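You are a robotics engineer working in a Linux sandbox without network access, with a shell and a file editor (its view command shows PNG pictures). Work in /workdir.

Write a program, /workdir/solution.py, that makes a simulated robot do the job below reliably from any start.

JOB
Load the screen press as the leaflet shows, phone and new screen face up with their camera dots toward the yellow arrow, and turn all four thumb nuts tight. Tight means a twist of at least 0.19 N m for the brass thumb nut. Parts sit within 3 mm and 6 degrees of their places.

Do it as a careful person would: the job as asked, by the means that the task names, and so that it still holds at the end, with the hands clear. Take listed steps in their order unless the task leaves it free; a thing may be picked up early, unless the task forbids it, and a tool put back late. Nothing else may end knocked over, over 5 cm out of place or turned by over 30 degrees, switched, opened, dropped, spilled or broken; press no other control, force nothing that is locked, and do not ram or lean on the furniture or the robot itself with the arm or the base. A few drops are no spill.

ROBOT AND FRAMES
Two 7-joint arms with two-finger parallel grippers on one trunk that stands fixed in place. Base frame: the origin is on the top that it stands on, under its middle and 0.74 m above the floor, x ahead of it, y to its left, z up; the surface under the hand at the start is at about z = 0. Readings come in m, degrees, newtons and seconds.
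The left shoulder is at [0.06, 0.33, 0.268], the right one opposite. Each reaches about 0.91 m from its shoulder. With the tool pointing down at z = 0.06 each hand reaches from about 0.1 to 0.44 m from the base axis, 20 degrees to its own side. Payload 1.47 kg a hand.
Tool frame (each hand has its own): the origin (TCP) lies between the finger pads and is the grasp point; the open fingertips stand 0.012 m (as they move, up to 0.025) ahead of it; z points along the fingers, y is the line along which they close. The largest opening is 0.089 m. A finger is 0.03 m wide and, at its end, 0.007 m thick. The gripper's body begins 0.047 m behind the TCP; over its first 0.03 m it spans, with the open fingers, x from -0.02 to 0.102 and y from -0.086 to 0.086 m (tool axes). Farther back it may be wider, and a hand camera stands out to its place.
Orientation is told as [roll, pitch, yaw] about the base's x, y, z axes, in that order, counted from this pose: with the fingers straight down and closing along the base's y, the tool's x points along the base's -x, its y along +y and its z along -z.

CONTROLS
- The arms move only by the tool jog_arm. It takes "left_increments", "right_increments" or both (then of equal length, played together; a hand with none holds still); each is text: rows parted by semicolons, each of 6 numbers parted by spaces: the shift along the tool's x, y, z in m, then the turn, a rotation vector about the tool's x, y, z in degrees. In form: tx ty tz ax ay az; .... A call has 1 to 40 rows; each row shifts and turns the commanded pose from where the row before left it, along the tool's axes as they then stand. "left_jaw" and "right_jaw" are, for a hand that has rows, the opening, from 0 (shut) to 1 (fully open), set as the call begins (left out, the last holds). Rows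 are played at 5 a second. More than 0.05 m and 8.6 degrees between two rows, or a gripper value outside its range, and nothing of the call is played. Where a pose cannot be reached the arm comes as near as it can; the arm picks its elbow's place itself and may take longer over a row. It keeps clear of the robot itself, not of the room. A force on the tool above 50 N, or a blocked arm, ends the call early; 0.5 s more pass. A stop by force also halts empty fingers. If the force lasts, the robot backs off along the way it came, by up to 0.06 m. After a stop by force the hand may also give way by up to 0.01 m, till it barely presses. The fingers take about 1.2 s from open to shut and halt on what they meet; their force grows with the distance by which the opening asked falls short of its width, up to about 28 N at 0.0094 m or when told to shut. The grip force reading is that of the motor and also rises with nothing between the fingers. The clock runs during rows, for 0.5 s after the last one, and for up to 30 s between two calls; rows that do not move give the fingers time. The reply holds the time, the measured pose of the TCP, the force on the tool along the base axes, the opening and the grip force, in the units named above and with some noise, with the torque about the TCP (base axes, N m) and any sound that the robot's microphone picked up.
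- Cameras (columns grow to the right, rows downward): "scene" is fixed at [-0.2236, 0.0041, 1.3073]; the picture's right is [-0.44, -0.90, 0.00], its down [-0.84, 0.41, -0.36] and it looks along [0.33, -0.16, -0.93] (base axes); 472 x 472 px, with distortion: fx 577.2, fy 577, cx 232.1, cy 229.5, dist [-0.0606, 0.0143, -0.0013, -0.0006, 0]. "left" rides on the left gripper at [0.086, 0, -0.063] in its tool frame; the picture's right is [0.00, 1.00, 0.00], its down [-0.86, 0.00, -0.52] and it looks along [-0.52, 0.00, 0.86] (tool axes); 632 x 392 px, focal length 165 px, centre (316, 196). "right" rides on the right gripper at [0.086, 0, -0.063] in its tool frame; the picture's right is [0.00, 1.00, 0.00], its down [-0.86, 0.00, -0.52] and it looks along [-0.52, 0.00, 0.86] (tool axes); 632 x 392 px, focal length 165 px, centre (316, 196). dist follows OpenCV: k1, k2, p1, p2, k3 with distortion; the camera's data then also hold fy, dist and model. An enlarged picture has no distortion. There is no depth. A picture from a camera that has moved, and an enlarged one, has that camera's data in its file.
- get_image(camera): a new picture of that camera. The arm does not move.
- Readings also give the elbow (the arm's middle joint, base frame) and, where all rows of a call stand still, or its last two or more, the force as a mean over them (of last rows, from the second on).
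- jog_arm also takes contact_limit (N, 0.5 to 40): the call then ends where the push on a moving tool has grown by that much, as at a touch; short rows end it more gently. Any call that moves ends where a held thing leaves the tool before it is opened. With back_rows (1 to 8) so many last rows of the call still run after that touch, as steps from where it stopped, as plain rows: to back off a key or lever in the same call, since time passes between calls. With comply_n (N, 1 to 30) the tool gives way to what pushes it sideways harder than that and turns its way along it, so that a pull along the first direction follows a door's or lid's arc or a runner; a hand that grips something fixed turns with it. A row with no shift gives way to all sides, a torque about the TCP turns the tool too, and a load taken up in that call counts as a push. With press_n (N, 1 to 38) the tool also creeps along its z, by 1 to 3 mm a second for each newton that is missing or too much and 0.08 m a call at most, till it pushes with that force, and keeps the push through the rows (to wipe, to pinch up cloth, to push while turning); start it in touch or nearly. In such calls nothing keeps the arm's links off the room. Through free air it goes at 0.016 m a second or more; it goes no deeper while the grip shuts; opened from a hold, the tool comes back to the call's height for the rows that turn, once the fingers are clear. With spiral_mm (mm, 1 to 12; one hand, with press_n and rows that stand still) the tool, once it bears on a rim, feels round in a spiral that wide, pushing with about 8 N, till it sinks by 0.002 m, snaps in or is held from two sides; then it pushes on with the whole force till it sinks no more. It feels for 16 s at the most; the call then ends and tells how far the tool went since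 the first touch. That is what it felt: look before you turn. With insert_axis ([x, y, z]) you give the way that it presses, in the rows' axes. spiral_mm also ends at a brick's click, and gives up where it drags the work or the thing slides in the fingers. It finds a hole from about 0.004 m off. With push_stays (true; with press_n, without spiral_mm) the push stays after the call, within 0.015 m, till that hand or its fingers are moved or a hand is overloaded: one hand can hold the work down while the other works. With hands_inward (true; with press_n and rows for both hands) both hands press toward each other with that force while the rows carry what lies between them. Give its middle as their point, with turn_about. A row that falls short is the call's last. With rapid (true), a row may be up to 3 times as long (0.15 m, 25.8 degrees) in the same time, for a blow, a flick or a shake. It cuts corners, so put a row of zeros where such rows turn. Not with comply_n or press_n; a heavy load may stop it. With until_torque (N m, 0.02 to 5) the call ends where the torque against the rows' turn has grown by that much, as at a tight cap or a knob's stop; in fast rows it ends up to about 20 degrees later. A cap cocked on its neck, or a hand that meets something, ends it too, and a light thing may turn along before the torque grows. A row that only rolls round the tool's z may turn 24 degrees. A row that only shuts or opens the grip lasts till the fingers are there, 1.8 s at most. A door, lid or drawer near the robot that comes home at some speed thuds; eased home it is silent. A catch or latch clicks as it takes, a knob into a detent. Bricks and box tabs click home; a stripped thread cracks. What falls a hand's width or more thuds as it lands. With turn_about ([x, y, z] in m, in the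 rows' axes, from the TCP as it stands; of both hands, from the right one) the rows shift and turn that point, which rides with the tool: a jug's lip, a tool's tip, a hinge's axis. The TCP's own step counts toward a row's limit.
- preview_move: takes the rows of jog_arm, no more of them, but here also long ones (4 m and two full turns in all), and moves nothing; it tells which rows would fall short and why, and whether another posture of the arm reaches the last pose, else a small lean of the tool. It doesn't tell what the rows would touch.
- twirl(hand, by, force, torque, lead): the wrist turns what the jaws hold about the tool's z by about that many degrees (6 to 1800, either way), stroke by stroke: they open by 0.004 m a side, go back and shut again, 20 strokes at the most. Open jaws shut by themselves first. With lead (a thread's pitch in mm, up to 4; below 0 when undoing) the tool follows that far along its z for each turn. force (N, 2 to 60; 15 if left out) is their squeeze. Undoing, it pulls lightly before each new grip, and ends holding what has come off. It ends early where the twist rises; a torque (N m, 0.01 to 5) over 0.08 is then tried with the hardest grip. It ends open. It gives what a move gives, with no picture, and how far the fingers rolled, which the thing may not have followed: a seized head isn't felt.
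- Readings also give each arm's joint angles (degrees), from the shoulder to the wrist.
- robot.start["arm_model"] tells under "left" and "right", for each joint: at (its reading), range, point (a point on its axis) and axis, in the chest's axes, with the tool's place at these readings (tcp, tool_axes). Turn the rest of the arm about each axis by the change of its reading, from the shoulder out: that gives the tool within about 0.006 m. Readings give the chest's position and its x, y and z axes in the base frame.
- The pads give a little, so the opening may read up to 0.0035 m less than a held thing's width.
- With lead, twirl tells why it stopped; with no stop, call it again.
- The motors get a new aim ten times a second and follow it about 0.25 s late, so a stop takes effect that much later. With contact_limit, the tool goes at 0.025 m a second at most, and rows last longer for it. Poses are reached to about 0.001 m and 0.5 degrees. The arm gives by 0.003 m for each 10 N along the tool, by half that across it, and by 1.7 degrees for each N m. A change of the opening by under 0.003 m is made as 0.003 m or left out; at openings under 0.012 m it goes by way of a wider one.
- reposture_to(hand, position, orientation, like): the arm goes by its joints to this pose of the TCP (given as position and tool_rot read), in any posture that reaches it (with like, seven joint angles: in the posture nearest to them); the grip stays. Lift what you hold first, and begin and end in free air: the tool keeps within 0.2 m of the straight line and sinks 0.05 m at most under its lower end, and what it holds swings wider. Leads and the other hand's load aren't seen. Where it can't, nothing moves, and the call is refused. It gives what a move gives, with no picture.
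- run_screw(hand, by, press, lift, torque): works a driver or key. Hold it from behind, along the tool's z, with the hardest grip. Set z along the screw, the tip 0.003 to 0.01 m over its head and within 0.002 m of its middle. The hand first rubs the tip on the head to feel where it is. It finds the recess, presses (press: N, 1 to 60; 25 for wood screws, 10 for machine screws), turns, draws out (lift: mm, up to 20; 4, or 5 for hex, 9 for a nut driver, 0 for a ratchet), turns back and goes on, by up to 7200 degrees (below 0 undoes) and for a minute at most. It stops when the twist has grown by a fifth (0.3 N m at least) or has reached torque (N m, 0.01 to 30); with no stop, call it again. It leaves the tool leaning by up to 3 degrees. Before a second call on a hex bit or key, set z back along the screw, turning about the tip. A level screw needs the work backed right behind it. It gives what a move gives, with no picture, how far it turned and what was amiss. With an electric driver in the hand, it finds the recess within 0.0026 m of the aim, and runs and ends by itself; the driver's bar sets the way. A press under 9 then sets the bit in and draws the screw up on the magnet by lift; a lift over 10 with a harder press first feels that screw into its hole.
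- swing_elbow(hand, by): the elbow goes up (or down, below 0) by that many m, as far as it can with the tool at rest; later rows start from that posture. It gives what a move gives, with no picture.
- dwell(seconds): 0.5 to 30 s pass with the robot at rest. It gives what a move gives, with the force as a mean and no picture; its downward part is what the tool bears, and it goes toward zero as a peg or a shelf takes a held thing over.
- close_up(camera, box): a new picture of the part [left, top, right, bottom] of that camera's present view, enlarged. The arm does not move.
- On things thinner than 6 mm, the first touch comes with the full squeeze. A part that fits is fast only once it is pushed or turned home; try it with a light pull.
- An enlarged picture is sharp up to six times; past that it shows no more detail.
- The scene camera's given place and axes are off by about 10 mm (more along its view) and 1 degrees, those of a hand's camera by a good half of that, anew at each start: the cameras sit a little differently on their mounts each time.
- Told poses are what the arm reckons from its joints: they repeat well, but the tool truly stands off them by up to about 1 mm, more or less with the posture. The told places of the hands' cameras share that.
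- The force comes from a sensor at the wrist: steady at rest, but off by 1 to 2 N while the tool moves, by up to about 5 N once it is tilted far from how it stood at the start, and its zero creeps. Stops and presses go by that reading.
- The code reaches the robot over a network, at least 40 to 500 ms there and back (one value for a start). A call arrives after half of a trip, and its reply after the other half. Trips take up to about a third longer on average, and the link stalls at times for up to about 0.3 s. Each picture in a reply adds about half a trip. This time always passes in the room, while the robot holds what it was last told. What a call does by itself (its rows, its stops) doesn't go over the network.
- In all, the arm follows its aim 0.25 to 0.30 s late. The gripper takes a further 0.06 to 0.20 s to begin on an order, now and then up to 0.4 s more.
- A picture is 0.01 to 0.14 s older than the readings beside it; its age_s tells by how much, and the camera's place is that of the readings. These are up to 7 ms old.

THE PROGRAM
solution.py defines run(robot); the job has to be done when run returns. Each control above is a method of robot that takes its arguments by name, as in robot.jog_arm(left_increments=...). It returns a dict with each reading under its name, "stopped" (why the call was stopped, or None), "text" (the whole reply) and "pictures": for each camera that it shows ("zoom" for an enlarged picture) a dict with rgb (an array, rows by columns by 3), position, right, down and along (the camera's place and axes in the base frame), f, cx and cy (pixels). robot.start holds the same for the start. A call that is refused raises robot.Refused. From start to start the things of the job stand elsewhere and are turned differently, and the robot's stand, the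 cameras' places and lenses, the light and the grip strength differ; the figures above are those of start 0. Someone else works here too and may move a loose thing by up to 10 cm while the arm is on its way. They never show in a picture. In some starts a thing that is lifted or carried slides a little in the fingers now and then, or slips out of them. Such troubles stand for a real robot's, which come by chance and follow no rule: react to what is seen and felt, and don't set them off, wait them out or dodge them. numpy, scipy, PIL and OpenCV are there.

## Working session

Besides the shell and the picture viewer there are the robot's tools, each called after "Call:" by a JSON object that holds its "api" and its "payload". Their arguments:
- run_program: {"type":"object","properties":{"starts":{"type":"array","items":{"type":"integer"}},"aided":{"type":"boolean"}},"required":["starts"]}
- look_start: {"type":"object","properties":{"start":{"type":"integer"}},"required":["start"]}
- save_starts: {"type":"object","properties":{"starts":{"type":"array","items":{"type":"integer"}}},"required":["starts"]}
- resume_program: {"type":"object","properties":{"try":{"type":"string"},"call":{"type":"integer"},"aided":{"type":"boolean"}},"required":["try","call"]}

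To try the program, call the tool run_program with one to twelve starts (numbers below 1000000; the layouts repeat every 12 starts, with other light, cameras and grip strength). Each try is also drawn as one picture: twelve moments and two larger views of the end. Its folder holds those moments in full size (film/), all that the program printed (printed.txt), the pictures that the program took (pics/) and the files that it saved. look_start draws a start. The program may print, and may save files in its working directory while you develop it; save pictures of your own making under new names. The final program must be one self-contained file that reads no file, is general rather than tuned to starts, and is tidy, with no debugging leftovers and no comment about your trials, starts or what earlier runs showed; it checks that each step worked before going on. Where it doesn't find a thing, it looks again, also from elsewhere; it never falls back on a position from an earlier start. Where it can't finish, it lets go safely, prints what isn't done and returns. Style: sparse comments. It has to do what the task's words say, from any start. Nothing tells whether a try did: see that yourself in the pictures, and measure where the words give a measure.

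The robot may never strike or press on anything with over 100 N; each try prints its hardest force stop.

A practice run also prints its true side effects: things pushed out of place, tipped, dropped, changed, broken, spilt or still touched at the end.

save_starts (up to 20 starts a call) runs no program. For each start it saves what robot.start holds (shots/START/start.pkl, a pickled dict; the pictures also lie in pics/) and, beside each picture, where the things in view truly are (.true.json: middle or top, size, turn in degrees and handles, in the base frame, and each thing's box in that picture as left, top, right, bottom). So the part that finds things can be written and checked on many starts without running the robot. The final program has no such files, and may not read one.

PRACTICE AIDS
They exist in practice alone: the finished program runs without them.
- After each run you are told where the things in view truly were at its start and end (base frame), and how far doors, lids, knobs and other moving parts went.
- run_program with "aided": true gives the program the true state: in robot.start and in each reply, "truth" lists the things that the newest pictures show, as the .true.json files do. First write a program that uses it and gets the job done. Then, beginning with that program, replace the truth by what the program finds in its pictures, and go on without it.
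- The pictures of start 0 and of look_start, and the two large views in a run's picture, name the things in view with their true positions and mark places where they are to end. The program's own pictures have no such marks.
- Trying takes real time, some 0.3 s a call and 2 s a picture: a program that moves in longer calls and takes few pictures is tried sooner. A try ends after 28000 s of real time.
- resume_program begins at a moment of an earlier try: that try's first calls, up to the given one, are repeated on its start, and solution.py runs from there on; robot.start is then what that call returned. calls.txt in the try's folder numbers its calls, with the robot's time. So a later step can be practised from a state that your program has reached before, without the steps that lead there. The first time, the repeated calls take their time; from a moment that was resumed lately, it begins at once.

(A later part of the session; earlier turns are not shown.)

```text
truly, at the end (base frame, m): blue bed mat middle [0.231, -0.173, 0.018], turned -91.0 degrees; purple phone body middle [0.231, -0.173, 0.023], turned -90.0 degrees; new glass screen middle [0.232, -0.173, 0.028], turned -90.0 degrees; yellow cushion pad middle [0.311, -0.42, 0.018], turned -101.0 degrees; silver pressure plate middle [0.192, -0.498, 0.017], turned -91.0 degrees; red stop peg middle [0.298, -0.154, 0.022], turned 172.0 degrees; white spacer sleeve middle [0.197, 0.182, 0.012], turned -122.0 degrees; red stop peg middle [0.165, -0.19, 0.022], turned 74.0 degrees; red stop peg middle [0.258, -0.139, 0.022], turned -47.0 degrees; white spacer sleeve middle [0.406, 0.068, 0.012], turned 43.0 degrees; red stop peg middle [0.206, -0.206, 0.022], turned 145.0 degrees; white spacer sleeve middle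 [0.374, -0.219, 0.012], turned -68.0 degrees; green cross bar middle [0.309, -0.321, 0.017], turned -94.0 degrees; green cross bar middle [0.351, -0.324, 0.017], turned -94.0 degrees; orange job token middle [0.082, 0.068, 0.016], turned -107.0 degrees; brass thumb nut middle [0.437, -0.381, 0.007], turned 83.0 degrees
 2. 114.  -1.  39.  72.]
  check [0.6 0.5 0.3] 0.91 t 517.2
new screen [ 0.197 -0.318  0.013] 0.84 call 333
refused right [  48.  -33.  -28.  162.  160.  -50. -141.] [ 48. -33. -28. 162. 160. -50. -61.] [ 0.197 -0.318  0.125] it found no way there; nothing moved
  seen right [ 0.1965 -0.3183  0.0143] [-0.7 -0.3  1.1] 0.9 2
  near -1 0 True [-0.9 -0.2 -0.3] 0.86 [-0.1 -0.1  0.4] 0.84 [  52.  -18.  -36.  167.  159.  -30. -142.]
   held [-1.17 -0.56  0.72] [0.  0.3 0.6] 0.88 0.058
   held [-1.5  -0.64  1.16] [0.  0.2 0.7] 0.85 0.058
refused right [  55.  -31.  -35.  159.  157.  -49. -140.] [ -20.   20.   71.  119.  157.  -56. -140.] [ 0.325 -0.116  0.16 ] it found no way there; nothing moved
   held [-1.63 -0.7   1.56] [0.1 0.3 0.7] 0.87 0.058
   lower [0.24 0.49 1.4 ] [-0.   0.1 -0.9]
  seated 0 [-30.  19.  85. 150. 144. -34. -95.]
  check [-0.2 -1.5 -0.4] 0.89 t 572.2
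cushion pad [ 0.195 -0.408  0.014] 0.81 call 379
  seen right [ 0.1949 -0.4088  0.0155] [-0.5 -0.5  1.3] 0.82 2
  near -1 0 True [-0.3 -0.2 -0.1] 0.85 [-0.  -0.1  0.3] 0.82 [  43.  -24.  -56.  165.  143.  -34. -158.]
   held [-2.63 -0.27 -0.8 ] [0.  0.8 0.9] 0.82 0.0585
   held [-3.7  -0.35  1.27] [-0.   0.8  0.6] 0.75 0.058
refused right [  58.  -26.  -58.  119.  157.  -77. -153.] [-60.  22. 116. 145. 153. -48.  76.] [ 0.233 -0.173  0.125] it found no way there; nothing moved
STOP 403 reposture_to stopped (right hand): the held thing left the tool; the commanded pose is now the measured one
SOUND 403 heard: thud
other posture right [ -1.  -2.  29. 132. 155. -63. -38.] [  57.6  -26.6  -57.5  119.   157.3  -77.4 -152.9]
TROUBLE stopped (right hand): the held thing left the tool; the commanded pose is now the measured one
LOST cushion pad [ 0.3148 -0.4329  0.2894]
cushion pad [ 0.312 -0.422  0.016] 0.73 call 411
TROUBLE no way to grip the cushion pad
cushion pad [ 0.312 -0.422  0.016] 0.73 call 412
TROUBLE no way to grip the cushion pad
cushion pad [ 0.312 -0.422  0.016] 0.73 call 412
TROUBLE no way to grip the cushion pad
cushion pad [ 0.312 -0.422  0.016] 0.73 call 412
TROUBLE no way to grip the cushion pad
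cushion pad [ 0.312 -0.422  0.016] 0.73 call 412
TROUBLE no way to grip the cushion pad
cushion pad [ 0.312 -0.422  0.016] 0.73 call 412
TROUBLE no way to grip the cushion pad
cushion pad [ 0.312 -0.422  0.016] 0.73 call 412
TROUBLE no way to grip the cushion pad
cushion pad [ 0.312 -0.422  0.016] 0.73 call 412
TROUBLE no way to grip the cushion pad
Not done: the cushion pad does not go in

start 39: the program ran to its end; ended at 2339 s after 1145 calls; force stops 1, the hardest at 50 N; side effects: none; picture: runs/030_start39/film.png
truly, at the start (base frame, m): blue bed mat middle [0.149, -0.043, 0.015], turned -99.0 degrees; purple phone body middle [0.164, 0.046, 0.017], turned -99.0 degrees; new glass screen middle [0.185, -0.285, 0.014], turned -90.0 degrees; yellow cushion pad middle [0.185, -0.375, 0.015], turned -90.0 degrees; silver pressure plate middle [0.186, -0.465, 0.017], turned -90.0 degrees; red stop peg middle [0.397, -0.095, 0.016], turned -47.0 degrees; white spacer sleeve middle [0.436, 0.146, 0.012], turned 135.0 degrees; red stop peg middle [0.401, -0.257, 0.016], turned 118.0 degrees; white spacer sleeve middle [0.271, -0.058, 0.012], turned -147.0 degrees; red stop peg middle [0.415, 0.008, 0.016], turned -9.0 degrees; white spacer sleeve middle [0.314, 0.219, 0.012], turned 121.0 degrees; red stop peg middle [0.402, 0.06, 0.016], turned -92.0 degrees; white spacer sleeve middle [0.4, -0.148, 0.012], turned -17.0 degrees; green cross bar middle [0.296, -0.334, 0.017], turned -86.0 degrees; green cross bar middle [0.337, -0.331, 0.017], turned -86.0 degrees; orange job token middle [0.343, 0.159, 0.016], turned -80.0 degrees
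truly, at the end (base frame, m): blue bed mat middle [0.231, -0.173, 0.018], turned -90.0 degrees; purple phone body middle [0.233, -0.173, 0.023], turned -90.0 degrees; new glass screen middle [0.231, -0.173, 0.028], turned -94.0 degrees; yellow cushion pad middle [0.232, -0.174, 0.031], turned -94.0 degrees; silver pressure plate middle [0.232, -0.174, 0.037], turned -94.0 degrees; red stop peg middle [0.206, -0.206, 0.022], turned -145.0 degrees; white spacer sleeve middle [0.187, -0.122, 0.028], turned -73.0 degrees; red stop peg middle [0.165, -0.19, 0.022], turned -171.0 degrees; white spacer sleeve middle [0.276, -0.221, 0.028], turned 3.0 degrees; red stop peg middle [0.258, -0.139, 0.022], turned -92.0 degrees; white spacer sleeve middle [0.277, -0.123, 0.028], turned 118.0 degrees; red stop peg middle [0.299, -0.154, 0.022], turned 169.0 degrees; white spacer sleeve middle [0.188, -0.221, 0.028], turned 32.0 degrees; green cross bar middle [0.186, -0.172, 0.045], turned -90.0 degrees; green cross bar middle [0.277, -0.172, 0.045], turned 90.0 degrees; orange job token middle [0.152, -0.13, 0.019], turned 0.0 degrees
-1.33] [-0.2 -0.3  0.8]
  seated -150 [ 70.  12.   5. 127.  -1.  40. -74.]
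   twirl [ 0.1867 -0.1232  0.0805] [  12.   29.   65.  126.  -37.   47. -169.] ['head pan, tilt: [-24.2, 62.5]', 'stops so far: 1, the hardest at 50 N', 'fingers rolled: 1020.0', 'strokes: 7'] [ 0.09 -0.02  0.01]
   twirl [ 0.1871 -0.1233  0.0783] [  10.   32.   67.  125.  -40.   48. -167.] ['head pan, tilt: [-24.2, 62.5]', 'stops so far: 1, the hardest at 50 N', 'fingers rolled: 900.0', 'strokes: 6'] [ 0.04 -0.03  0.01]
   twirl [ 0.1866 -0.1235  0.0767] [ 32.  18.  43. 127. -19.  41. -47.] ['head pan, tilt: [-24.2, 62.5]', 'stops so far: 1, the hardest at 50 N', 'fingers rolled: 271.0', 'strokes: 4', 'stopped: the twist at the wrist rose to the torque asked for'] [ 0.09 -0.02  0.01]
  check [ 0.2 -0.2 -0.2] 0.42 t 2092.8
thumb nut [0.261 0.08  0.006] 0.89 call 1068
  seen left [0.2603 0.0799 0.0063] [-0.3 -0.2  0.5] 0.85 2
  near -60 0 True [-0.2  0.   0. ] 0.93 [-0.  -0.1  0.2] 0.87 [ 50.  -6.   2. 160.   0.  27.  -9.]
   held [ 0.13  0.05 -0.07] [-0.   0.2 -0. ] 0.9 0.0267
   held [-0.28  0.06  0.3 ] [0.  0.1 0. ] 0.89 0.0267
   held [-0.04  0.05  0.04] [-0.  0.  0.] 0.9 0.0267
   lower [ 0.21 -0.31 -0.48] [ 0.1 -0.   0.6]
  seated -152 [ 62.  18.   2. 120.  -1.  43. -87.]
   twirl [ 0.277  -0.1227  0.0824] [   9.   33.   60.  118.  -38.   50. -172.] ['head pan, tilt: [-24.2, 62.5]', 'stops so far: 1, the hardest at 50 N', 'fingers rolled: 1010.0', 'strokes: 7'] [0.11 0.   0.  ]
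   twirl [ 0.2771 -0.1232  0.0799] [   9.   34.   60.  118.  -39.   51. -172.] ['head pan, tilt: [-24.2, 62.5]', 'stops so far: 1, the hardest at 50 N', 'fingers rolled: 900.0', 'strokes: 6'] [0.09 0.01 0.02]
   twirl [ 0.2773 -0.1228  0.0791] [ 24.  24.  42. 119. -24.  45. -78.] ['head pan, tilt: [-24.2, 62.5]', 'stops so far: 1, the hardest at 50 N', 'fingers rolled: 312.0', 'strokes: 4', 'stopped: the twist at the wrist rose to the torque asked for'] [ 0.12 -0.02  0.01]
  check [ 0.2 -0.3 -0.1] 0.51 t 2296.9
job token [0.343 0.159 0.015] 0.78 call 1109
  seen left [0.3431 0.1592 0.0154] [0.1 0.3 0.1] 0.91 2
  near -90 0 True [-0.2  0.1  0. ] 0.93 [-0.1 -0.   0.2] 0.9 [ 30.  -5.   1. 157.   0.  28. -59.]
   held [ 0.17 -0.02  0.5 ] [ 0.  -0.6 -0. ] 0.87 0.0255
   held [-0.46  0.03  0.84] [0.  0.7 0. ] 0.88 0.0255
   held [-0.52  0.04  0.83] [-0.   0.4 -0. ] 0.87 0.0255
   lower [-0.55 -0.19 -0.24] [ 0.3 -0.1 -0. ]
  seated -11 [ 74.  18.   4. 129.  -2.  34.  70.]
  check [-0.4  0.2  0.2] 0.68 t 2335.9

start 40: the program ran to its end; ended at 1573 s after 771 calls; force stops 0; side effects: none; picture: runs/030_start40/film.png
truly, at the start (base frame, m): blue bed mat middle [0.192, -0.042, 0.015], turned -90.0 degrees; purple phone body middle [0.192, 0.048, 0.017], turned -90.0 degrees; new glass screen middle [0.195, -0.319, 0.014], turned -88.0 degrees; yellow cushion pad middle [0.198, -0.409, 0.015], turned -88.0 degrees; silver pressure plate middle [0.201, -0.498, 0.017], turned -88.0 degrees; red stop peg middle [0.355, -0.1, 0.016], turned 157.0 degrees; white spacer sleeve middle [0.001, -0.093, 0.012], turned 72.0 degrees; red stop peg middle [0.453, 0.07, 0.016], turned 65.0 degrees; white spacer sleeve middle [0.4, 0.111, 0.012], turned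 138.0 degrees; red stop peg middle [0.377, -0.147, 0.016], turned -130.0 degrees; white spacer sleeve middle [0.23, 0.201, 0.012], turned -171.0 degrees; white spacer sleeve middle [0.408, -0.127, 0.012], turned -102.0 degrees; green cross bar middle [0.32, -0.329, 0.017], turned -84.0 degrees; green cross bar middle [0.362, -0.324, 0.017], turned -84.0 degrees; orange job token middle [0.14, 0.151, 0.016], turned -80.0 degrees; brass thumb nut middle [0.437, -0.572, 0.007], turned 56.0 degrees
truly, at the end (base frame, m): blue bed mat middle [0.232, -0.171, 0.018], turned 90.0 degrees; purple phone body middle [0.231, -0.172, 0.023], turned -90.0 degrees; new glass screen middle [0.234, -0.171, 0.028], turned -90.0 degrees; yellow cushion pad middle [0.233, -0.17, 0.031], turned -90.0 degrees; silver pressure plate middle [0.233, -0.171, 0.037], turned -90.0 degrees; red stop peg middle [0.206, -0.206, 0.022], turned -165.0 degrees; white spacer sleeve middle [0.277, -0.221, 0.028], turned -65.0 degrees; red stop peg middle [0.299, -0.154, 0.022], turned -9.0 degrees; white spacer sleeve middle [0.187, -0.122, 0.028], turned 117.0 degrees; red stop peg middle [0.165, -0.19, 0.022], turned 123.0 degrees; white spacer sleeve middle [0.187, -0.221, 0.028], turned 124.0 degrees; green cross bar middle [0.187, -0.171, 0.045], turned -90.0 degrees; green cross bar middle [0.277, -0.171, 0.045], turned -90.0 degrees; orange job token middle [0.14, 0.151, 0.016], turned -80.0 degrees; brass thumb nut middle [0.187, -0.221, 0.055], turned -134.0 degrees; brass thumb nut middle [0.075, -0.534, 0.007], turned 14.0 degrees
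.5712  0.0059] [ 0.1 -0.6 -5.6] 0.83 2
  near -165 0 True [-0.9 -0.3  1.1] 0.9 [-0.  -0.1  0.1] 0.84 [-64.  46.  49.  99. 138. -55. -13.]
   held [ 1.08  0.78 -0.92] [-0.  -0.8  0. ] 0.87 0.0268
   held [ 0.13  0.77 -0.04] [-0.  0. -0.] 0.88 0.0268
refused right [-68.  41.  55.  95. 143. -64. -17.] [  88.  -29.  -33.  156.  160.  -51. -146.] [ 0.187 -0.22   0.139] it found no way there; nothing moved
   held [0.03 0.8  0.07] [ 0.  -0.3  0. ] 0.9 0.0268
   lower [-0.35 -0.66 -0.3 ] [-0.8 -2.6 -2.3]
  seated 37 [  96.  -21.  -43.  160.  157.  -38. -143.]
   twirl [ 0.1867 -0.2209  0.0804] [ 69. -15. -22. 159. 169. -35. -30.] ['head pan, tilt: [-24.6, 64.4]', 'fingers rolled: 1030.0', 'strokes: 7'] [ 0.07  0.02 -0.04]
   twirl [ 0.187  -0.2211  0.0784] [ 74. -14. -27. 159. 168. -35. -29.] ['head pan, tilt: [-24.6, 64.4]', 'fingers rolled: 900.0', 'strokes: 6'] [ 0.05 -0.04 -0.02]
   twirl [ 0.1872 -0.2209  0.0783] [ 123.  -38.  -60.  164.  134.  -48. -146.] ['head pan, tilt: [-24.6, 64.4]', 'fingers rolled: 246.0', 'strokes: 4', 'stopped: the twist at the wrist rose to the torque asked for'] [ 0.1   0.01 -0.04]
  check [-0.3  0.2 -0.6] 0.43 t 1531.8
thumb nut [ 0.08  -0.502  0.006] 0.84 call 748
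  seen right [ 0.0796 -0.502   0.0067] [-0.3  0.3  0.5] 0.82 2
  near -15 0 True [ 0.5 -0.3  0.3] 0.91 [-0.1 -0.1 -0.3] 0.83 [-27. -10. -50. 159. 164. -28. 133.]
   held [ 1.09  0.72 -0.22] [ 0.  -0.2  0. ] 0.82 0.0259
STOP 767 jog_arm stopped in row 5 (right hand): the held thing left the tool; the commanded pose is now the measured one
TROUBLE stopped in row 5 (right hand): the held thing left the tool; the commanded pose is now the measured one
LOST thumb nut [ 0.0795 -0.5028  0.1127]
thumb nut [ 0.046 -0.408  0.012] 0.73 call 770
TROUBLE no way to grip the thumb nut
thumb nut [ 0.046 -0.408  0.012] 0.73 call 771
TROUBLE no way to grip the thumb nut
thumb nut [ 0.046 -0.408  0.012] 0.73 call 771
TROUBLE no way to grip the thumb nut
thumb nut [ 0.046 -0.408  0.012] 0.73 call 771
TROUBLE no way to grip the thumb nut
thumb nut [ 0.046 -0.408  0.012] 0.73 call 771
TROUBLE no way to grip the thumb nut
thumb nut [ 0.046 -0.408  0.012] 0.73 call 771
TROUBLE no way to grip the thumb nut
thumb nut [ 0.046 -0.408  0.012] 0.73 call 771
TROUBLE no way to grip the thumb nut
thumb nut [ 0.046 -0.408  0.012] 0.73 call 771
TROUBLE no way to grip the thumb nut
thumb nut [ 0.046 -0.408  0.012] 0.73 call 771
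TROUBLE no way to grip the thumb nut
Not done: the thumb nut does not go in

start 41: the program ran to its end; ended at 2287 s after 1126 calls; force stops 0; side effects: none; picture: runs/030_start41/film.png
truly, at the start (base frame, m): blue bed mat middle [0.194, -0.057, 0.015], turned -88.0 degrees; purple phone body middle [0.191, 0.033, 0.017], turned -88.0 degrees; new glass screen middle [0.192, -0.302, 0.014], turned -90.0 degrees; yellow cushion pad middle [0.192, -0.392, 0.015], turned -90.0 degrees; silver pressure plate middle [0.192, -0.482, 0.017], turned -90.0 degrees; white spacer sleeve middle [0.391, -0.243, 0.012], turned 28.0 degrees; red stop peg middle [0.369, -0.142, 0.016], turned 75.0 degrees; white spacer sleeve middle [0.088, 0.098, 0.012], turned 96.0 degrees; red stop peg middle [0.355, -0.211, 0.016], turned -55.0 degrees; white spacer sleeve middle [0.339, 0.095, 0.017], turned 125.0 degrees; red stop peg middle [0.306, -0.078, 0.016], turned 171.0 degrees; white spacer sleeve middle [0.41, -0.29, 0.012], turned -179.0 degrees; green cross bar middle [0.311, -0.332, 0.017], turned -90.0 degrees; green cross bar middle [0.353, -0.332, 0.017], turned -90.0 degrees; orange job token middle [0.29, 0.165, 0.016], turned -98.0 degrees; brass thumb nut middle [0.304, -0.584, 0.007], turned -133.0 degrees
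truly, at the end (base frame, m): blue bed mat middle [0.252, -0.197, 0.018], turned -95.0 degrees; purple phone body middle [0.251, -0.197, 0.023], turned -95.0 degrees; new glass screen middle [0.253, -0.199, 0.028], turned -96.0 degrees; yellow cushion pad middle [0.252, -0.2, 0.031], turned -95.0 degrees; silver pressure plate middle [0.253, -0.2, 0.037], turned -95.0 degrees; red stop peg middle [0.223, -0.229, 0.022], turned 99.0 degrees; white spacer sleeve middle [0.292, -0.251, 0.028], turned -71.0 degrees; red stop peg middle [0.281, -0.166, 0.022], turned 157.0 degrees; white spacer sleeve middle [0.3, -0.153, 0.028], turned 86.0 degrees; red stop peg middle [0.183, -0.209, 0.022], turned -128.0 degrees; white spacer sleeve middle [0.211, -0.145, 0.028], turned -117.0 degrees; red stop peg middle [0.32, -0.186, 0.022], turned 130.0 degrees; white spacer sleeve middle [0.202, -0.243, 0.028], turned 31.0 degrees; green cross bar middle [0.207, -0.194, 0.045], turned 85.0 degrees; green cross bar middle [0.297, -0.202, 0.045], turned 85.0 degrees; orange job token middle [0.148, -0.129, 0.003], turned -50.0 degrees
0.  -0.5 -0. ] 0.53 0.0267
   held [-0.76 -1.17 -0.13] [-0.  -0.8 -0. ] 0.56 0.0267
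   lower [ 0.4   0.22 -1.29] [ 0.3 -0.1 -0.1]
  seated 155 [-17.  23.  73. 134. 147. -44. 105.]
   twirl [ 0.2788 -0.1234  0.0798] [-25.  47.  90. 139. 121. -59.  11.] ['fingers rolled: 60.0', 'strokes: 1', 'stopped: the grip shut on nothing'] [ 0.43 -0.26 -0.02]
   twirl [ 0.2788 -0.1234  0.0798] [-25.  47.  90. 139. 121. -59.  11.] ['fingers rolled: 0.0', 'strokes: 0', 'stopped: the jaws are shut, and hold nothing'] [ 0.42 -0.28 -0.01]
   twirl [ 0.2788 -0.1234  0.0798] [-25.  47.  90. 139. 121. -59.  11.] ['fingers rolled: 0.0', 'strokes: 0', 'stopped: the jaws are shut, and hold nothing'] [ 0.45 -0.25 -0.02]
   twirl [ 0.2788 -0.1234  0.0798] [-25.  47.  90. 139. 121. -59.  11.] ['fingers rolled: 0.0', 'strokes: 0', 'stopped: the jaws are shut, and hold nothing'] [ 0.47 -0.28 -0.02]
   twirl [ 0.2788 -0.1234  0.0798] [-25.  47.  90. 139. 121. -59.  11.] ['fingers rolled: 0.0', 'strokes: 0', 'stopped: the jaws are shut, and hold nothing'] [ 0.48 -0.28 -0.02]
   twirl [ 0.2788 -0.1234  0.0798] [-25.  47.  90. 139. 121. -59.  11.] ['fingers rolled: 0.0', 'strokes: 0', 'stopped: the jaws are shut, and hold nothing'] [ 0.47 -0.29 -0.02]
   twirl [ 0.2788 -0.1234  0.0798] [-25.  47.  90. 139. 121. -59.  11.] ['fingers rolled: 0.0', 'strokes: 0', 'stopped: the jaws are shut, and hold nothing'] [ 0.5  -0.26 -0.02]
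   twirl [ 0.2788 -0.1234  0.0798] [-25.  47.  90. 139. 121. -59.  11.] ['fingers rolled: 0.0', 'strokes: 0', 'stopped: the jaws are shut, and hold nothing'] [ 0.44 -0.28 -0.02]
   twirl [ 0.2788 -0.1234  0.0798] [-25.  47.  90. 139. 121. -59.  11.] ['fingers rolled: 0.0', 'strokes: 0', 'stopped: the jaws are shut, and hold nothing'] [ 0.48 -0.3  -0.02]
   twirl [ 0.2788 -0.1234  0.0798] [-25.  47.  90. 139. 121. -59.  11.] ['fingers rolled: 0.0', 'strokes: 0', 'stopped: the jaws are shut, and hold nothing'] [ 0.47 -0.27 -0.02]
  check [-0.3  1.5  0. ] 0.0 t 2229.3
job token [0.287 0.173 0.008] 0.84 call 1085
  seen left [0.2898 0.1651 0.0154] [ 2.8 -7.9  7.8] 0.74 2
  near 120 0 True [-1.1  0.7  0.4] 0.85 [-0.2 -0.3 -0.4] 0.75 [ 34. -15.   2. 167.   1.  28. 155.]
   held [ 0.29  0.37 -0.21] [-0.  -1.7  0. ] 0.8 0.0255
   held [-0.5   0.28  0.22] [-0.   0.1 -0. ] 0.86 0.0255
   held [ 0.45  0.24 -0.5 ] [-0. -2.  0.] 0.83 0.0255
   lower [ 0.08  0.19 -0.94] [-0.1  0.   0.2]
  seated 166 [  73.   18.    5.  129.   -2.   33. -114.]
  check [-1.5  0.9  0. ] 0.08 t 2284.4

start 42: the program ran to its end; ended at 944 s after 543 calls; force stops 0; side effects: none; picture: runs/030_start42/film.png
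truly, at the start (base frame, m): blue bed mat middle [0.13, -0.029, 0.015], turned -95.0 degrees; purple phone body middle [0.137, 0.061, 0.017], turned -95.0 degrees; new glass screen middle [0.188, -0.299, 0.014], turned -88.0 degrees; yellow cushion pad middle [0.192, -0.389, 0.015], turned -88.0 degrees; silver pressure plate middle [0.196, -0.479, 0.017], turned -88.0 degrees; red stop peg middle [0.418, -0.008, 0.016], turned -38.0 degrees; white spacer sleeve middle [0.239, -0.008, 0.012], turned 97.0 degrees; red stop peg middle [0.422, -0.04, 0.016], turned 74.0 degrees; white spacer sleeve middle [0.405, 0.09, 0.012], turned 79.0 degrees; red stop peg middle [0.416, -0.251, 0.016], turned 66.0 degrees; white spacer sleeve middle [0.423, -0.317, 0.012], turned 174.0 degrees; red stop peg middle [0.408, -0.104, 0.016], turned -17.0 degrees; white spacer sleeve middle [0.134, 0.153, 0.012], turned 119.0 degrees; green cross bar middle [0.312, -0.363, 0.017], turned -85.0 degrees; green cross bar middle [0.353, -0.36, 0.017], turned -85.0 degrees; orange job token middle [0.252, 0.124, 0.016], turned -108.0 degrees
truly, at the end (base frame, m): blue bed mat middle [0.232, -0.172, 0.018], turned 90.0 degrees; purple phone body middle [0.233, -0.171, 0.023], turned -90.0 degrees; new glass screen middle [0.232, -0.171, 0.028], turned -90.0 degrees; yellow cushion pad middle [0.356, -0.368, 0.023], turned -169.0 degrees; silver pressure plate middle [0.196, -0.479, 0.017], turned -88.0 degrees; red stop peg middle [0.299, -0.154, 0.022], turned -81.0 degrees; white spacer sleeve middle [0.239, -0.008, 0.012], turned 97.0 degrees; white spacer sleeve middle [0.405, 0.09, 0.012], turned 79.0 degrees; red stop peg middle [0.165, -0.19, 0.022], turned 38.0 degrees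; white spacer sleeve middle [0.423, -0.317, 0.012], turned 174.0 degrees; red stop peg middle [0.206, -0.206, 0.022], turned -19.0 degrees; white spacer sleeve middle [0.134, 0.153, 0.012], turned 119.0 degrees; green cross bar middle [0.312, -0.363, 0.017], turned -85.0 degrees; green cross bar middle [0.353, -0.36, 0.017], turned -85.0 degrees; orange job token middle [0.252, 0.124, 0.016], turned -108.0 degrees; brass thumb nut middle [0.51, -0.402, 0.007], turned 85.0 degrees
e is now the measured one
SOUND 382 heard: thud
other posture right [ -2.  -4.  30. 132. 156. -62. -39.] [ 19.  -16.5  -5.7 128.5 161.4 -63.8 -83. ]
TROUBLE stopped (right hand): the held thing left the tool; the commanded pose is now the measured one
LOST cushion pad [ 0.3329 -0.3479  0.2659]
refused right [-46.  42. 106. 104. 140. -90.  -4.] [ -63.  -44.   19.  148. -166.  -75.  127.] [ 0.18 -0.38  0.25] it found no way there; nothing moved
other posture right [-54.  -1.  63. 126. -13. -82.  61.] [   5.6  -27.4    4.4  134.1  167.3   64.  -114.6]
refused right [   6.  -27.    4.  134.  167.   64. -115.] [ -63.  -44.   19.  148. -166.  -75.  127.] [ 0.18 -0.38  0.25] it found no way there; nothing moved
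refused right [-29. -36.  12. 141.   2.  -6.   5.] [ -63.  -44.   19.  148. -166.  -75.  127.] [ 0.18 -0.38  0.25] it found no way there; nothing moved
refused right [-42. -39.  13. 145. -83. -38.  65.] [ -63.  -44.   19.  148. -166.  -75.  127.] [ 0.18 -0.38  0.25] it found no way there; nothing moved
refused right [ -52.  -41.   15.  146. -125.  -56.   96.] [ -63.  -44.   19.  148. -166.  -75.  127.] [ 0.18 -0.38  0.25] it found no way there; nothing moved
refused right [ -58.  -43.   17.  148. -145.  -66.  111.] [ -63.  -44.   19.  148. -166.  -75.  127.] [ 0.18 -0.38  0.25] it found no way there; nothing moved
refused right [ -62.  -44.   18.  148. -155.  -70.  118.] [ -63.  -44.   19.  148. -166.  -75.  127.] [ 0.18 -0.38  0.25] it found no way there; nothing moved
refused right [ -62.  -44.   18.  148. -155.  -70.  118.] [ 50. -37. -54. 141. 148. -67.  87.] [ 0.261 -0.436  0.2  ] it found no way there; nothing moved
refused right [-109.  -30.   51.  149.   28.   55.   45.] [ -96.  -40.   23.  154. -164.  -65. -155.] [ 0.141 -0.444  0.2  ] it found no way there; nothing moved
refused right [-102.  -35.   36.  151.  -68.   -5.  -55.] [ -96.  -40.   23.  154. -164.  -65. -155.] [ 0.141 -0.444  0.2  ] it found no way there; nothing moved
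refused right [-100.  -38.   30.  153. -115.  -36. -106.] [ -96.  -40.   23.  154. -164.  -65. -155.] [ 0.141 -0.444  0.2  ] it found no way there; nothing moved
refused right [ -94.  -38.   24.  153. -142.  -49. -128.] [ -96.  -40.   23.  154. -164.  -65. -155.] [ 0.141 -0.444  0.2  ] it found no way there; nothing moved
refused right [ -94.  -39.   23.  153. -153.  -57. -141.] [ -96.  -40.   23.  154. -164.  -65. -155.] [ 0.141 -0.444  0.2  ] it found no way there; nothing moved
Not done: no cushion pad is to be found

start 43: the program ran to its end; ended at 2536 s after 1108 calls; force stops 0; side effects: none; picture: runs/030_start43/film.png
truly, at the start (base frame, m): blue bed mat middle [0.192, -0.042, 0.015], turned -90.0 degrees; purple phone body middle [0.192, 0.048, 0.017], turned -90.0 degrees; new glass screen middle [0.192, -0.302, 0.014], turned -90.0 degrees; yellow cushion pad middle [0.192, -0.392, 0.015], turned -90.0 degrees; silver pressure plate middle [0.192, -0.482, 0.017], turned -90.0 degrees; red stop peg middle [0.285, 0.121, 0.016], turned 177.0 degrees; white spacer sleeve middle [0.387, -0.215, 0.012], turned 132.0 degrees; red stop peg middle [0.207, 0.215, 0.016], turned 124.0 degrees; white spacer sleeve middle [0.234, 0.117, 0.012], turned 165.0 degrees; white spacer sleeve middle [0.412, 0.011, 0.012], turned 8.0 degrees; green cross bar middle [0.352, -0.326, 0.017], turned -104.0 degrees; green cross bar middle [0.393, -0.336, 0.017], turned -104.0 degrees; orange job token middle [0.279, 0.185, 0.016], turned -122.0 degrees; brass thumb nut middle [0.024, -0.197, 0.007], turned -18.0 degrees; brass thumb nut middle [0.336, -0.635, 0.007], turned -115.0 degrees; brass thumb nut middle [0.34, -0.563, 0.007], turned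 20.0 degrees
truly, at the end (base frame, m): blue bed mat middle [0.232, -0.171, 0.018], turned 90.0 degrees; purple phone body middle [0.232, -0.171, 0.023], turned -90.0 degrees; new glass screen middle [0.233, -0.171, 0.028], turned -91.0 degrees; yellow cushion pad middle [0.234, -0.172, 0.031], turned 90.0 degrees; silver pressure plate middle [0.234, -0.172, 0.037], turned -90.0 degrees; red stop peg middle [0.258, -0.138, 0.022], turned 63.0 degrees; white spacer sleeve middle [0.187, -0.221, 0.028], turned 127.0 degrees; red stop peg middle [0.299, -0.154, 0.022], turned 45.0 degrees; white spacer sleeve middle [0.277, -0.221, 0.028], turned 9.0 degrees; red stop peg middle [0.165, -0.19, 0.022], turned 179.0 degrees; white spacer sleeve middle [0.277, -0.123, 0.028], turned -78.0 degrees; red stop peg middle [0.206, -0.206, 0.022], turned -46.0 degrees; white spacer sleeve middle [0.187, -0.122, 0.028], turned -125.0 degrees; green cross bar middle [0.187, -0.171, 0.045], turned -89.0 degrees; green cross bar middle [0.277, -0.172, 0.045], turned 89.0 degrees; orange job token middle [0.151, -0.13, 0.019], turned 58.0 degrees
2. -161.  -49.  105.] [ 0.024 -0.195  0.125] it found no way there; nothing moved
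TROUBLE the right arm is refused its way
thumb nut [ 0.024 -0.195  0.006] 0.87 call 1016
refused right [  60.  -34.   29.  162. -159.  -50.  116.] [  60.  -34.   29.  162. -159.  -50.   36.] [ 0.024 -0.195  0.125] it found no way there; nothing moved
refused right [  60.  -34.   29.  162. -159.  -50.  116.] [  60.  -34.   29.  162. -159.  -50.   66.] [ 0.024 -0.195  0.125] it found no way there; nothing moved
  seen right [ 0.0237 -0.1953  0.0062] [-0.1  0.  -0.2] 0.88 1
  near 135 0 True [-0.5  0.5  1. ] 0.86 [-0.2  0.2  0.6] 0.86 [  58.  -16.   36.  166. -160.  -28.  120.]
   held [ 0.35  1.28 -0.71] [ 0.  -0.7 -0. ] 0.8 0.0248
   held [-0.14  1.26 -0.06] [0.  0.5 0. ] 0.79 0.0248
refused right [ -11.  -35.   30.  154. -160.  -58.   49.] [-32.  21.  89. 130. 153. -52. -64.] [ 0.276 -0.122  0.14 ] it found no way there; nothing moved
refused right [-21.  -7.  59. 142.  -4. -55.  -8.] [-32.  21.  89. 130. 153. -52. -64.] [ 0.276 -0.122  0.14 ] it found no way there; nothing moved
   held [-0.82  1.17  0.69] [-0.  -0.2  0. ] 0.89 0.0248
   lower [ 0.3  -1.09  8.06] [ 0.2  0.  -0.1]
   spiral [-1.3   0.11 -2.34] [1.1 0.  6.4]  it sank and bears again, or is held from two sides; the com
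  seated -42 [-19.  24.  77. 136. 143. -44. -53.]
   twirl [ 0.2768 -0.1231  0.0783] [ 17.  11.  31. 133. 169. -38. 100.] ['head pan, tilt: [-25.2, 65.8]', 'fingers rolled: 1080.0', 'strokes: 7'] [-0.1  -0.08  0.  ]
   twirl [ 0.2767 -0.123   0.0746] [ 27.  11.  20. 132. 172. -37. 156.] ['head pan, tilt: [-25.2, 65.8]', 'fingers rolled: 960.0', 'strokes: 6'] [-0.13 -0.05  0.  ]
   twirl [ 0.2769 -0.1227  0.0741] [ 14.  12.  35. 133. 167. -38.  84.] ['head pan, tilt: [-25.2, 65.8]', 'fingers rolled: 145.0', 'strokes: 3', 'stopped: the twist at the wrist rose to the torque asked for'] [-0.1  -0.07 -0.01]
  check [-0.  -0.5  0.2] 0.43 t 2476.3
job token [0.278 0.185 0.015] 0.81 call 1061
  seen left [0.2792 0.1848 0.0158] [0.7 0.1 0.4] 0.79 2
  seen left [0.2793 0.1846 0.0156] [ 0.  -0.1 -0.2] 0.67 2
  near -15 0 True [ 0.1 -0.2 -0. ] 0.86 [-0.  -0.1 -0.2] 0.73 [ 33. -19.   1. 170.   1.  29.  18.]
   held [ 1.21 -0.13  0.28] [ 0.  -0.3  0. ] 0.71 0.024
   held [ 0.8  -0.19  0.43] [-0.   0.5 -0. ] 0.71 0.024
   held [ 2.2   0.4  -0.28] [-0.  -0.6 -0. ] 0.56 0.024
   lower [ 0.11  0.34 -0.13] [0.  0.  0.2]
  seated 170 [  75.   18.    4.  129.   -2.   34. -110.]
  check [-0.7  0.2  0.3] 0.87 t 2533.2

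start 44: the program ran to its end; ended at 1891 s after 879 calls; force stops 0; side effects: none; picture: runs/030_start44/film.png
truly, at the start (base frame, m): blue bed mat middle [0.166, -0.048, 0.015], turned -98.0 degrees; purple phone body middle [0.178, 0.041, 0.017], turned -98.0 degrees; new glass screen middle [0.192, -0.302, 0.014], turned -90.0 degrees; yellow cushion pad middle [0.192, -0.392, 0.015], turned -90.0 degrees; silver pressure plate middle [0.192, -0.482, 0.017], turned -90.0 degrees; red stop peg middle [0.406, -0.195, 0.016], turned 41.0 degrees; white spacer sleeve middle [0.219, 0.257, 0.012], turned -44.0 degrees; red stop peg middle [0.393, -0.227, 0.016], turned 47.0 degrees; white spacer sleeve middle [0.396, -0.096, 0.012], turned 115.0 degrees; red stop peg middle [0.325, 0.104, 0.021], turned 5.0 degrees; white spacer sleeve middle [0.366, -0.174, 0.012], turned 102.0 degrees; red stop peg middle [0.42, -0.346, 0.016], turned 39.0 degrees; white spacer sleeve middle [0.467, 0.035, 0.012], turned 154.0 degrees; green cross bar middle [0.31, -0.324, 0.017], turned -90.0 degrees; green cross bar middle [0.352, -0.323, 0.017], turned -90.0 degrees; orange job token middle [0.219, 0.169, 0.016], turned -95.0 degrees
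truly, at the end (base frame, m): blue bed mat middle [0.233, -0.171, 0.018], turned 90.0 degrees; purple phone body middle [0.232, -0.171, 0.023], turned -90.0 degrees; new glass screen middle [0.232, -0.174, 0.028], turned -93.0 degrees; yellow cushion pad middle [0.233, -0.174, 0.031], turned 87.0 degrees; silver pressure plate middle [0.232, -0.175, 0.037], turned 87.0 degrees; red stop peg middle [0.258, -0.138, 0.022], turned 135.0 degrees; white spacer sleeve middle [0.277, -0.123, 0.028], turned 127.0 degrees; red stop peg middle [0.206, -0.206, 0.022], turned 45.0 degrees; white spacer sleeve middle [0.277, -0.221, 0.028], turned 28.0 degrees; red stop peg middle [0.299, -0.154, 0.022], turned -25.0 degrees; white spacer sleeve middle [0.187, -0.221, 0.028], turned -76.0 degrees; red stop peg middle [0.165, -0.19, 0.022], turned -80.0 degrees; white spacer sleeve middle [0.187, -0.123, 0.028], turned 159.0 degrees; green cross bar middle [0.187, -0.173, 0.045], turned -90.0 degrees; green cross bar middle [0.277, -0.172, 0.045], turned -90.0 degrees; orange job token middle [0.219, 0.169, 0.016], turned -95.0 degrees
trokes: 5', 'stopped: the arm has no room for the strokes'] [-0.26  0.04  0.  ]
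  check [-2.6 -1.7  0.8] 0.67 t 1658.9
thumb nut [ 0.295 -0.481  0.012] 0.79 call 829
  seen right [ 0.2947 -0.4803  0.0118] [0.2 0.5 0.2] 0.79 2
  near -45 0 True [-0.1 -0.3  0.1] 0.91 [-0.1 -0.1 -0.2] 0.81 [-31. -16.  -2. 167.  -1.  29.  13.]
   held [2.16 0.59 0.9 ] [ 0.  -0.4  0. ] 0.79 0.0252
   held [2.06 0.65 0.97] [-0.   0.9 -0. ] 0.73 0.0252
refused right [-13. -55.  31. 164.  27.  70.  15.] [-52.  24. 126. 137. 157. -60. 121.] [ 0.188 -0.123  0.19 ] it found no way there; nothing moved
refused right [-31. -14.  77. 150.  91.   3.  68.] [-52.  24. 126. 137. 157. -60. 121.] [ 0.188 -0.123  0.19 ] it found no way there; nothing moved
refused right [-31. -14.  77. 150.  91.   3.  68.] [-42.   5. 102. 144. 124. -28.  94.] [ 0.351 -0.102  0.115] it found no way there; nothing moved
   held [2.95 0.55 0.27] [ 0.  -0.3  0. ] 0.77 0.0252
   lower [ 0.47  0.37 10.61] [-0.1 -0.1 -0.8]
   spiral [ 0.37 -1.23  0.21] [0.6 1.2 5.8]  it sank and bears again, or is held from two sides; the com
  seated 147 [-29.  16.  98. 146. 154. -39. 122.]
   twirl [ 0.1871 -0.1229  0.0823] [-22.   2.  83. 144. 175. -36. 148.] ['fingers rolled: 950.0', 'strokes: 6'] [-0.2   0.08  0.  ]
   twirl [ 0.1872 -0.1218  0.0811] [ -3.   3.  64. 143. 175. -36. 148.] ['fingers rolled: 900.0', 'strokes: 6'] [-0.22  0.1  -0.01]
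   twirl [ 0.1878 -0.1226  0.0797] [  3.   3.  58. 143. 175. -36.  82.] ['fingers rolled: 321.0', 'strokes: 4', 'stopped: the twist at the wrist rose to the torque asked for'] [-0.25  0.1   0.  ]
  check [ 0.1 -0.6  0.3] 0.42 t 1884.3
thumb nut [ 0.05  -0.434  0.006] 0.8 call 878
TROUBLE no way to grip the thumb nut
thumb nut [ 0.05  -0.434  0.006] 0.8 call 879
TROUBLE no way to grip the thumb nut
thumb nut [ 0.05  -0.434  0.006] 0.8 call 879
TROUBLE no way to grip the thumb nut
thumb nut [ 0.05  -0.434  0.006] 0.8 call 879
TROUBLE no way to grip the thumb nut
thumb nut [ 0.05  -0.434  0.006] 0.8 call 879
TROUBLE no way to grip the thumb nut
thumb nut [ 0.05  -0.434  0.006] 0.8 call 879
TROUBLE no way to grip the thumb nut
thumb nut [ 0.05  -0.434  0.006] 0.8 call 879
TROUBLE no way to grip the thumb nut
thumb nut [ 0.05  -0.434  0.006] 0.8 call 879
TROUBLE no way to grip the thumb nut
thumb nut [ 0.05  -0.434  0.006] 0.8 call 879
TROUBLE no way to grip the thumb nut
thumb nut [ 0.05  -0.434  0.006] 0.8 call 879
TROUBLE no way to grip the thumb nut
Not done: the thumb nut does not go in

start 45: the program ran to its end; ended at 1876 s after 919 calls; force stops 0; side effects: none; picture: runs/030_start45/film.png
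truly, at the start (base frame, m): blue bed mat middle [0.192, -0.042, 0.015], turned -90.0 degrees; purple phone body middle [0.192, 0.048, 0.017], turned -90.0 degrees; new glass screen middle [0.192, -0.302, 0.014], turned -90.0 degrees; yellow cushion pad middle [0.192, -0.392, 0.015], turned -90.0 degrees; silver pressure plate middle [0.192, -0.482, 0.017], turned -90.0 degrees; red stop peg middle [0.379, -0.145, 0.016], turned -96.0 degrees; white spacer sleeve middle [0.399, -0.049, 0.017], turned 103.0 degrees; red stop peg middle [0.284, 0.137, 0.016], turned 170.0 degrees; white spacer sleeve middle [0.408, -0.181, 0.012], turned -119.0 degrees; red stop peg middle [0.367, -0.112, 0.016], turned 49.0 degrees; white spacer sleeve middle [0.028, -0.139, 0.012], turned -3.0 degrees; red stop peg middle [0.174, 0.198, 0.016], turned -7.0 degrees; white spacer sleeve middle [0.057, -0.193, 0.012], turned -172.0 degrees; green cross bar middle [0.305, -0.324, 0.017], turned -85.0 degrees; green cross bar middle [0.346, -0.32, 0.017], turned -85.0 degrees; orange job token middle [0.226, 0.181, 0.016], turned -92.0 degrees
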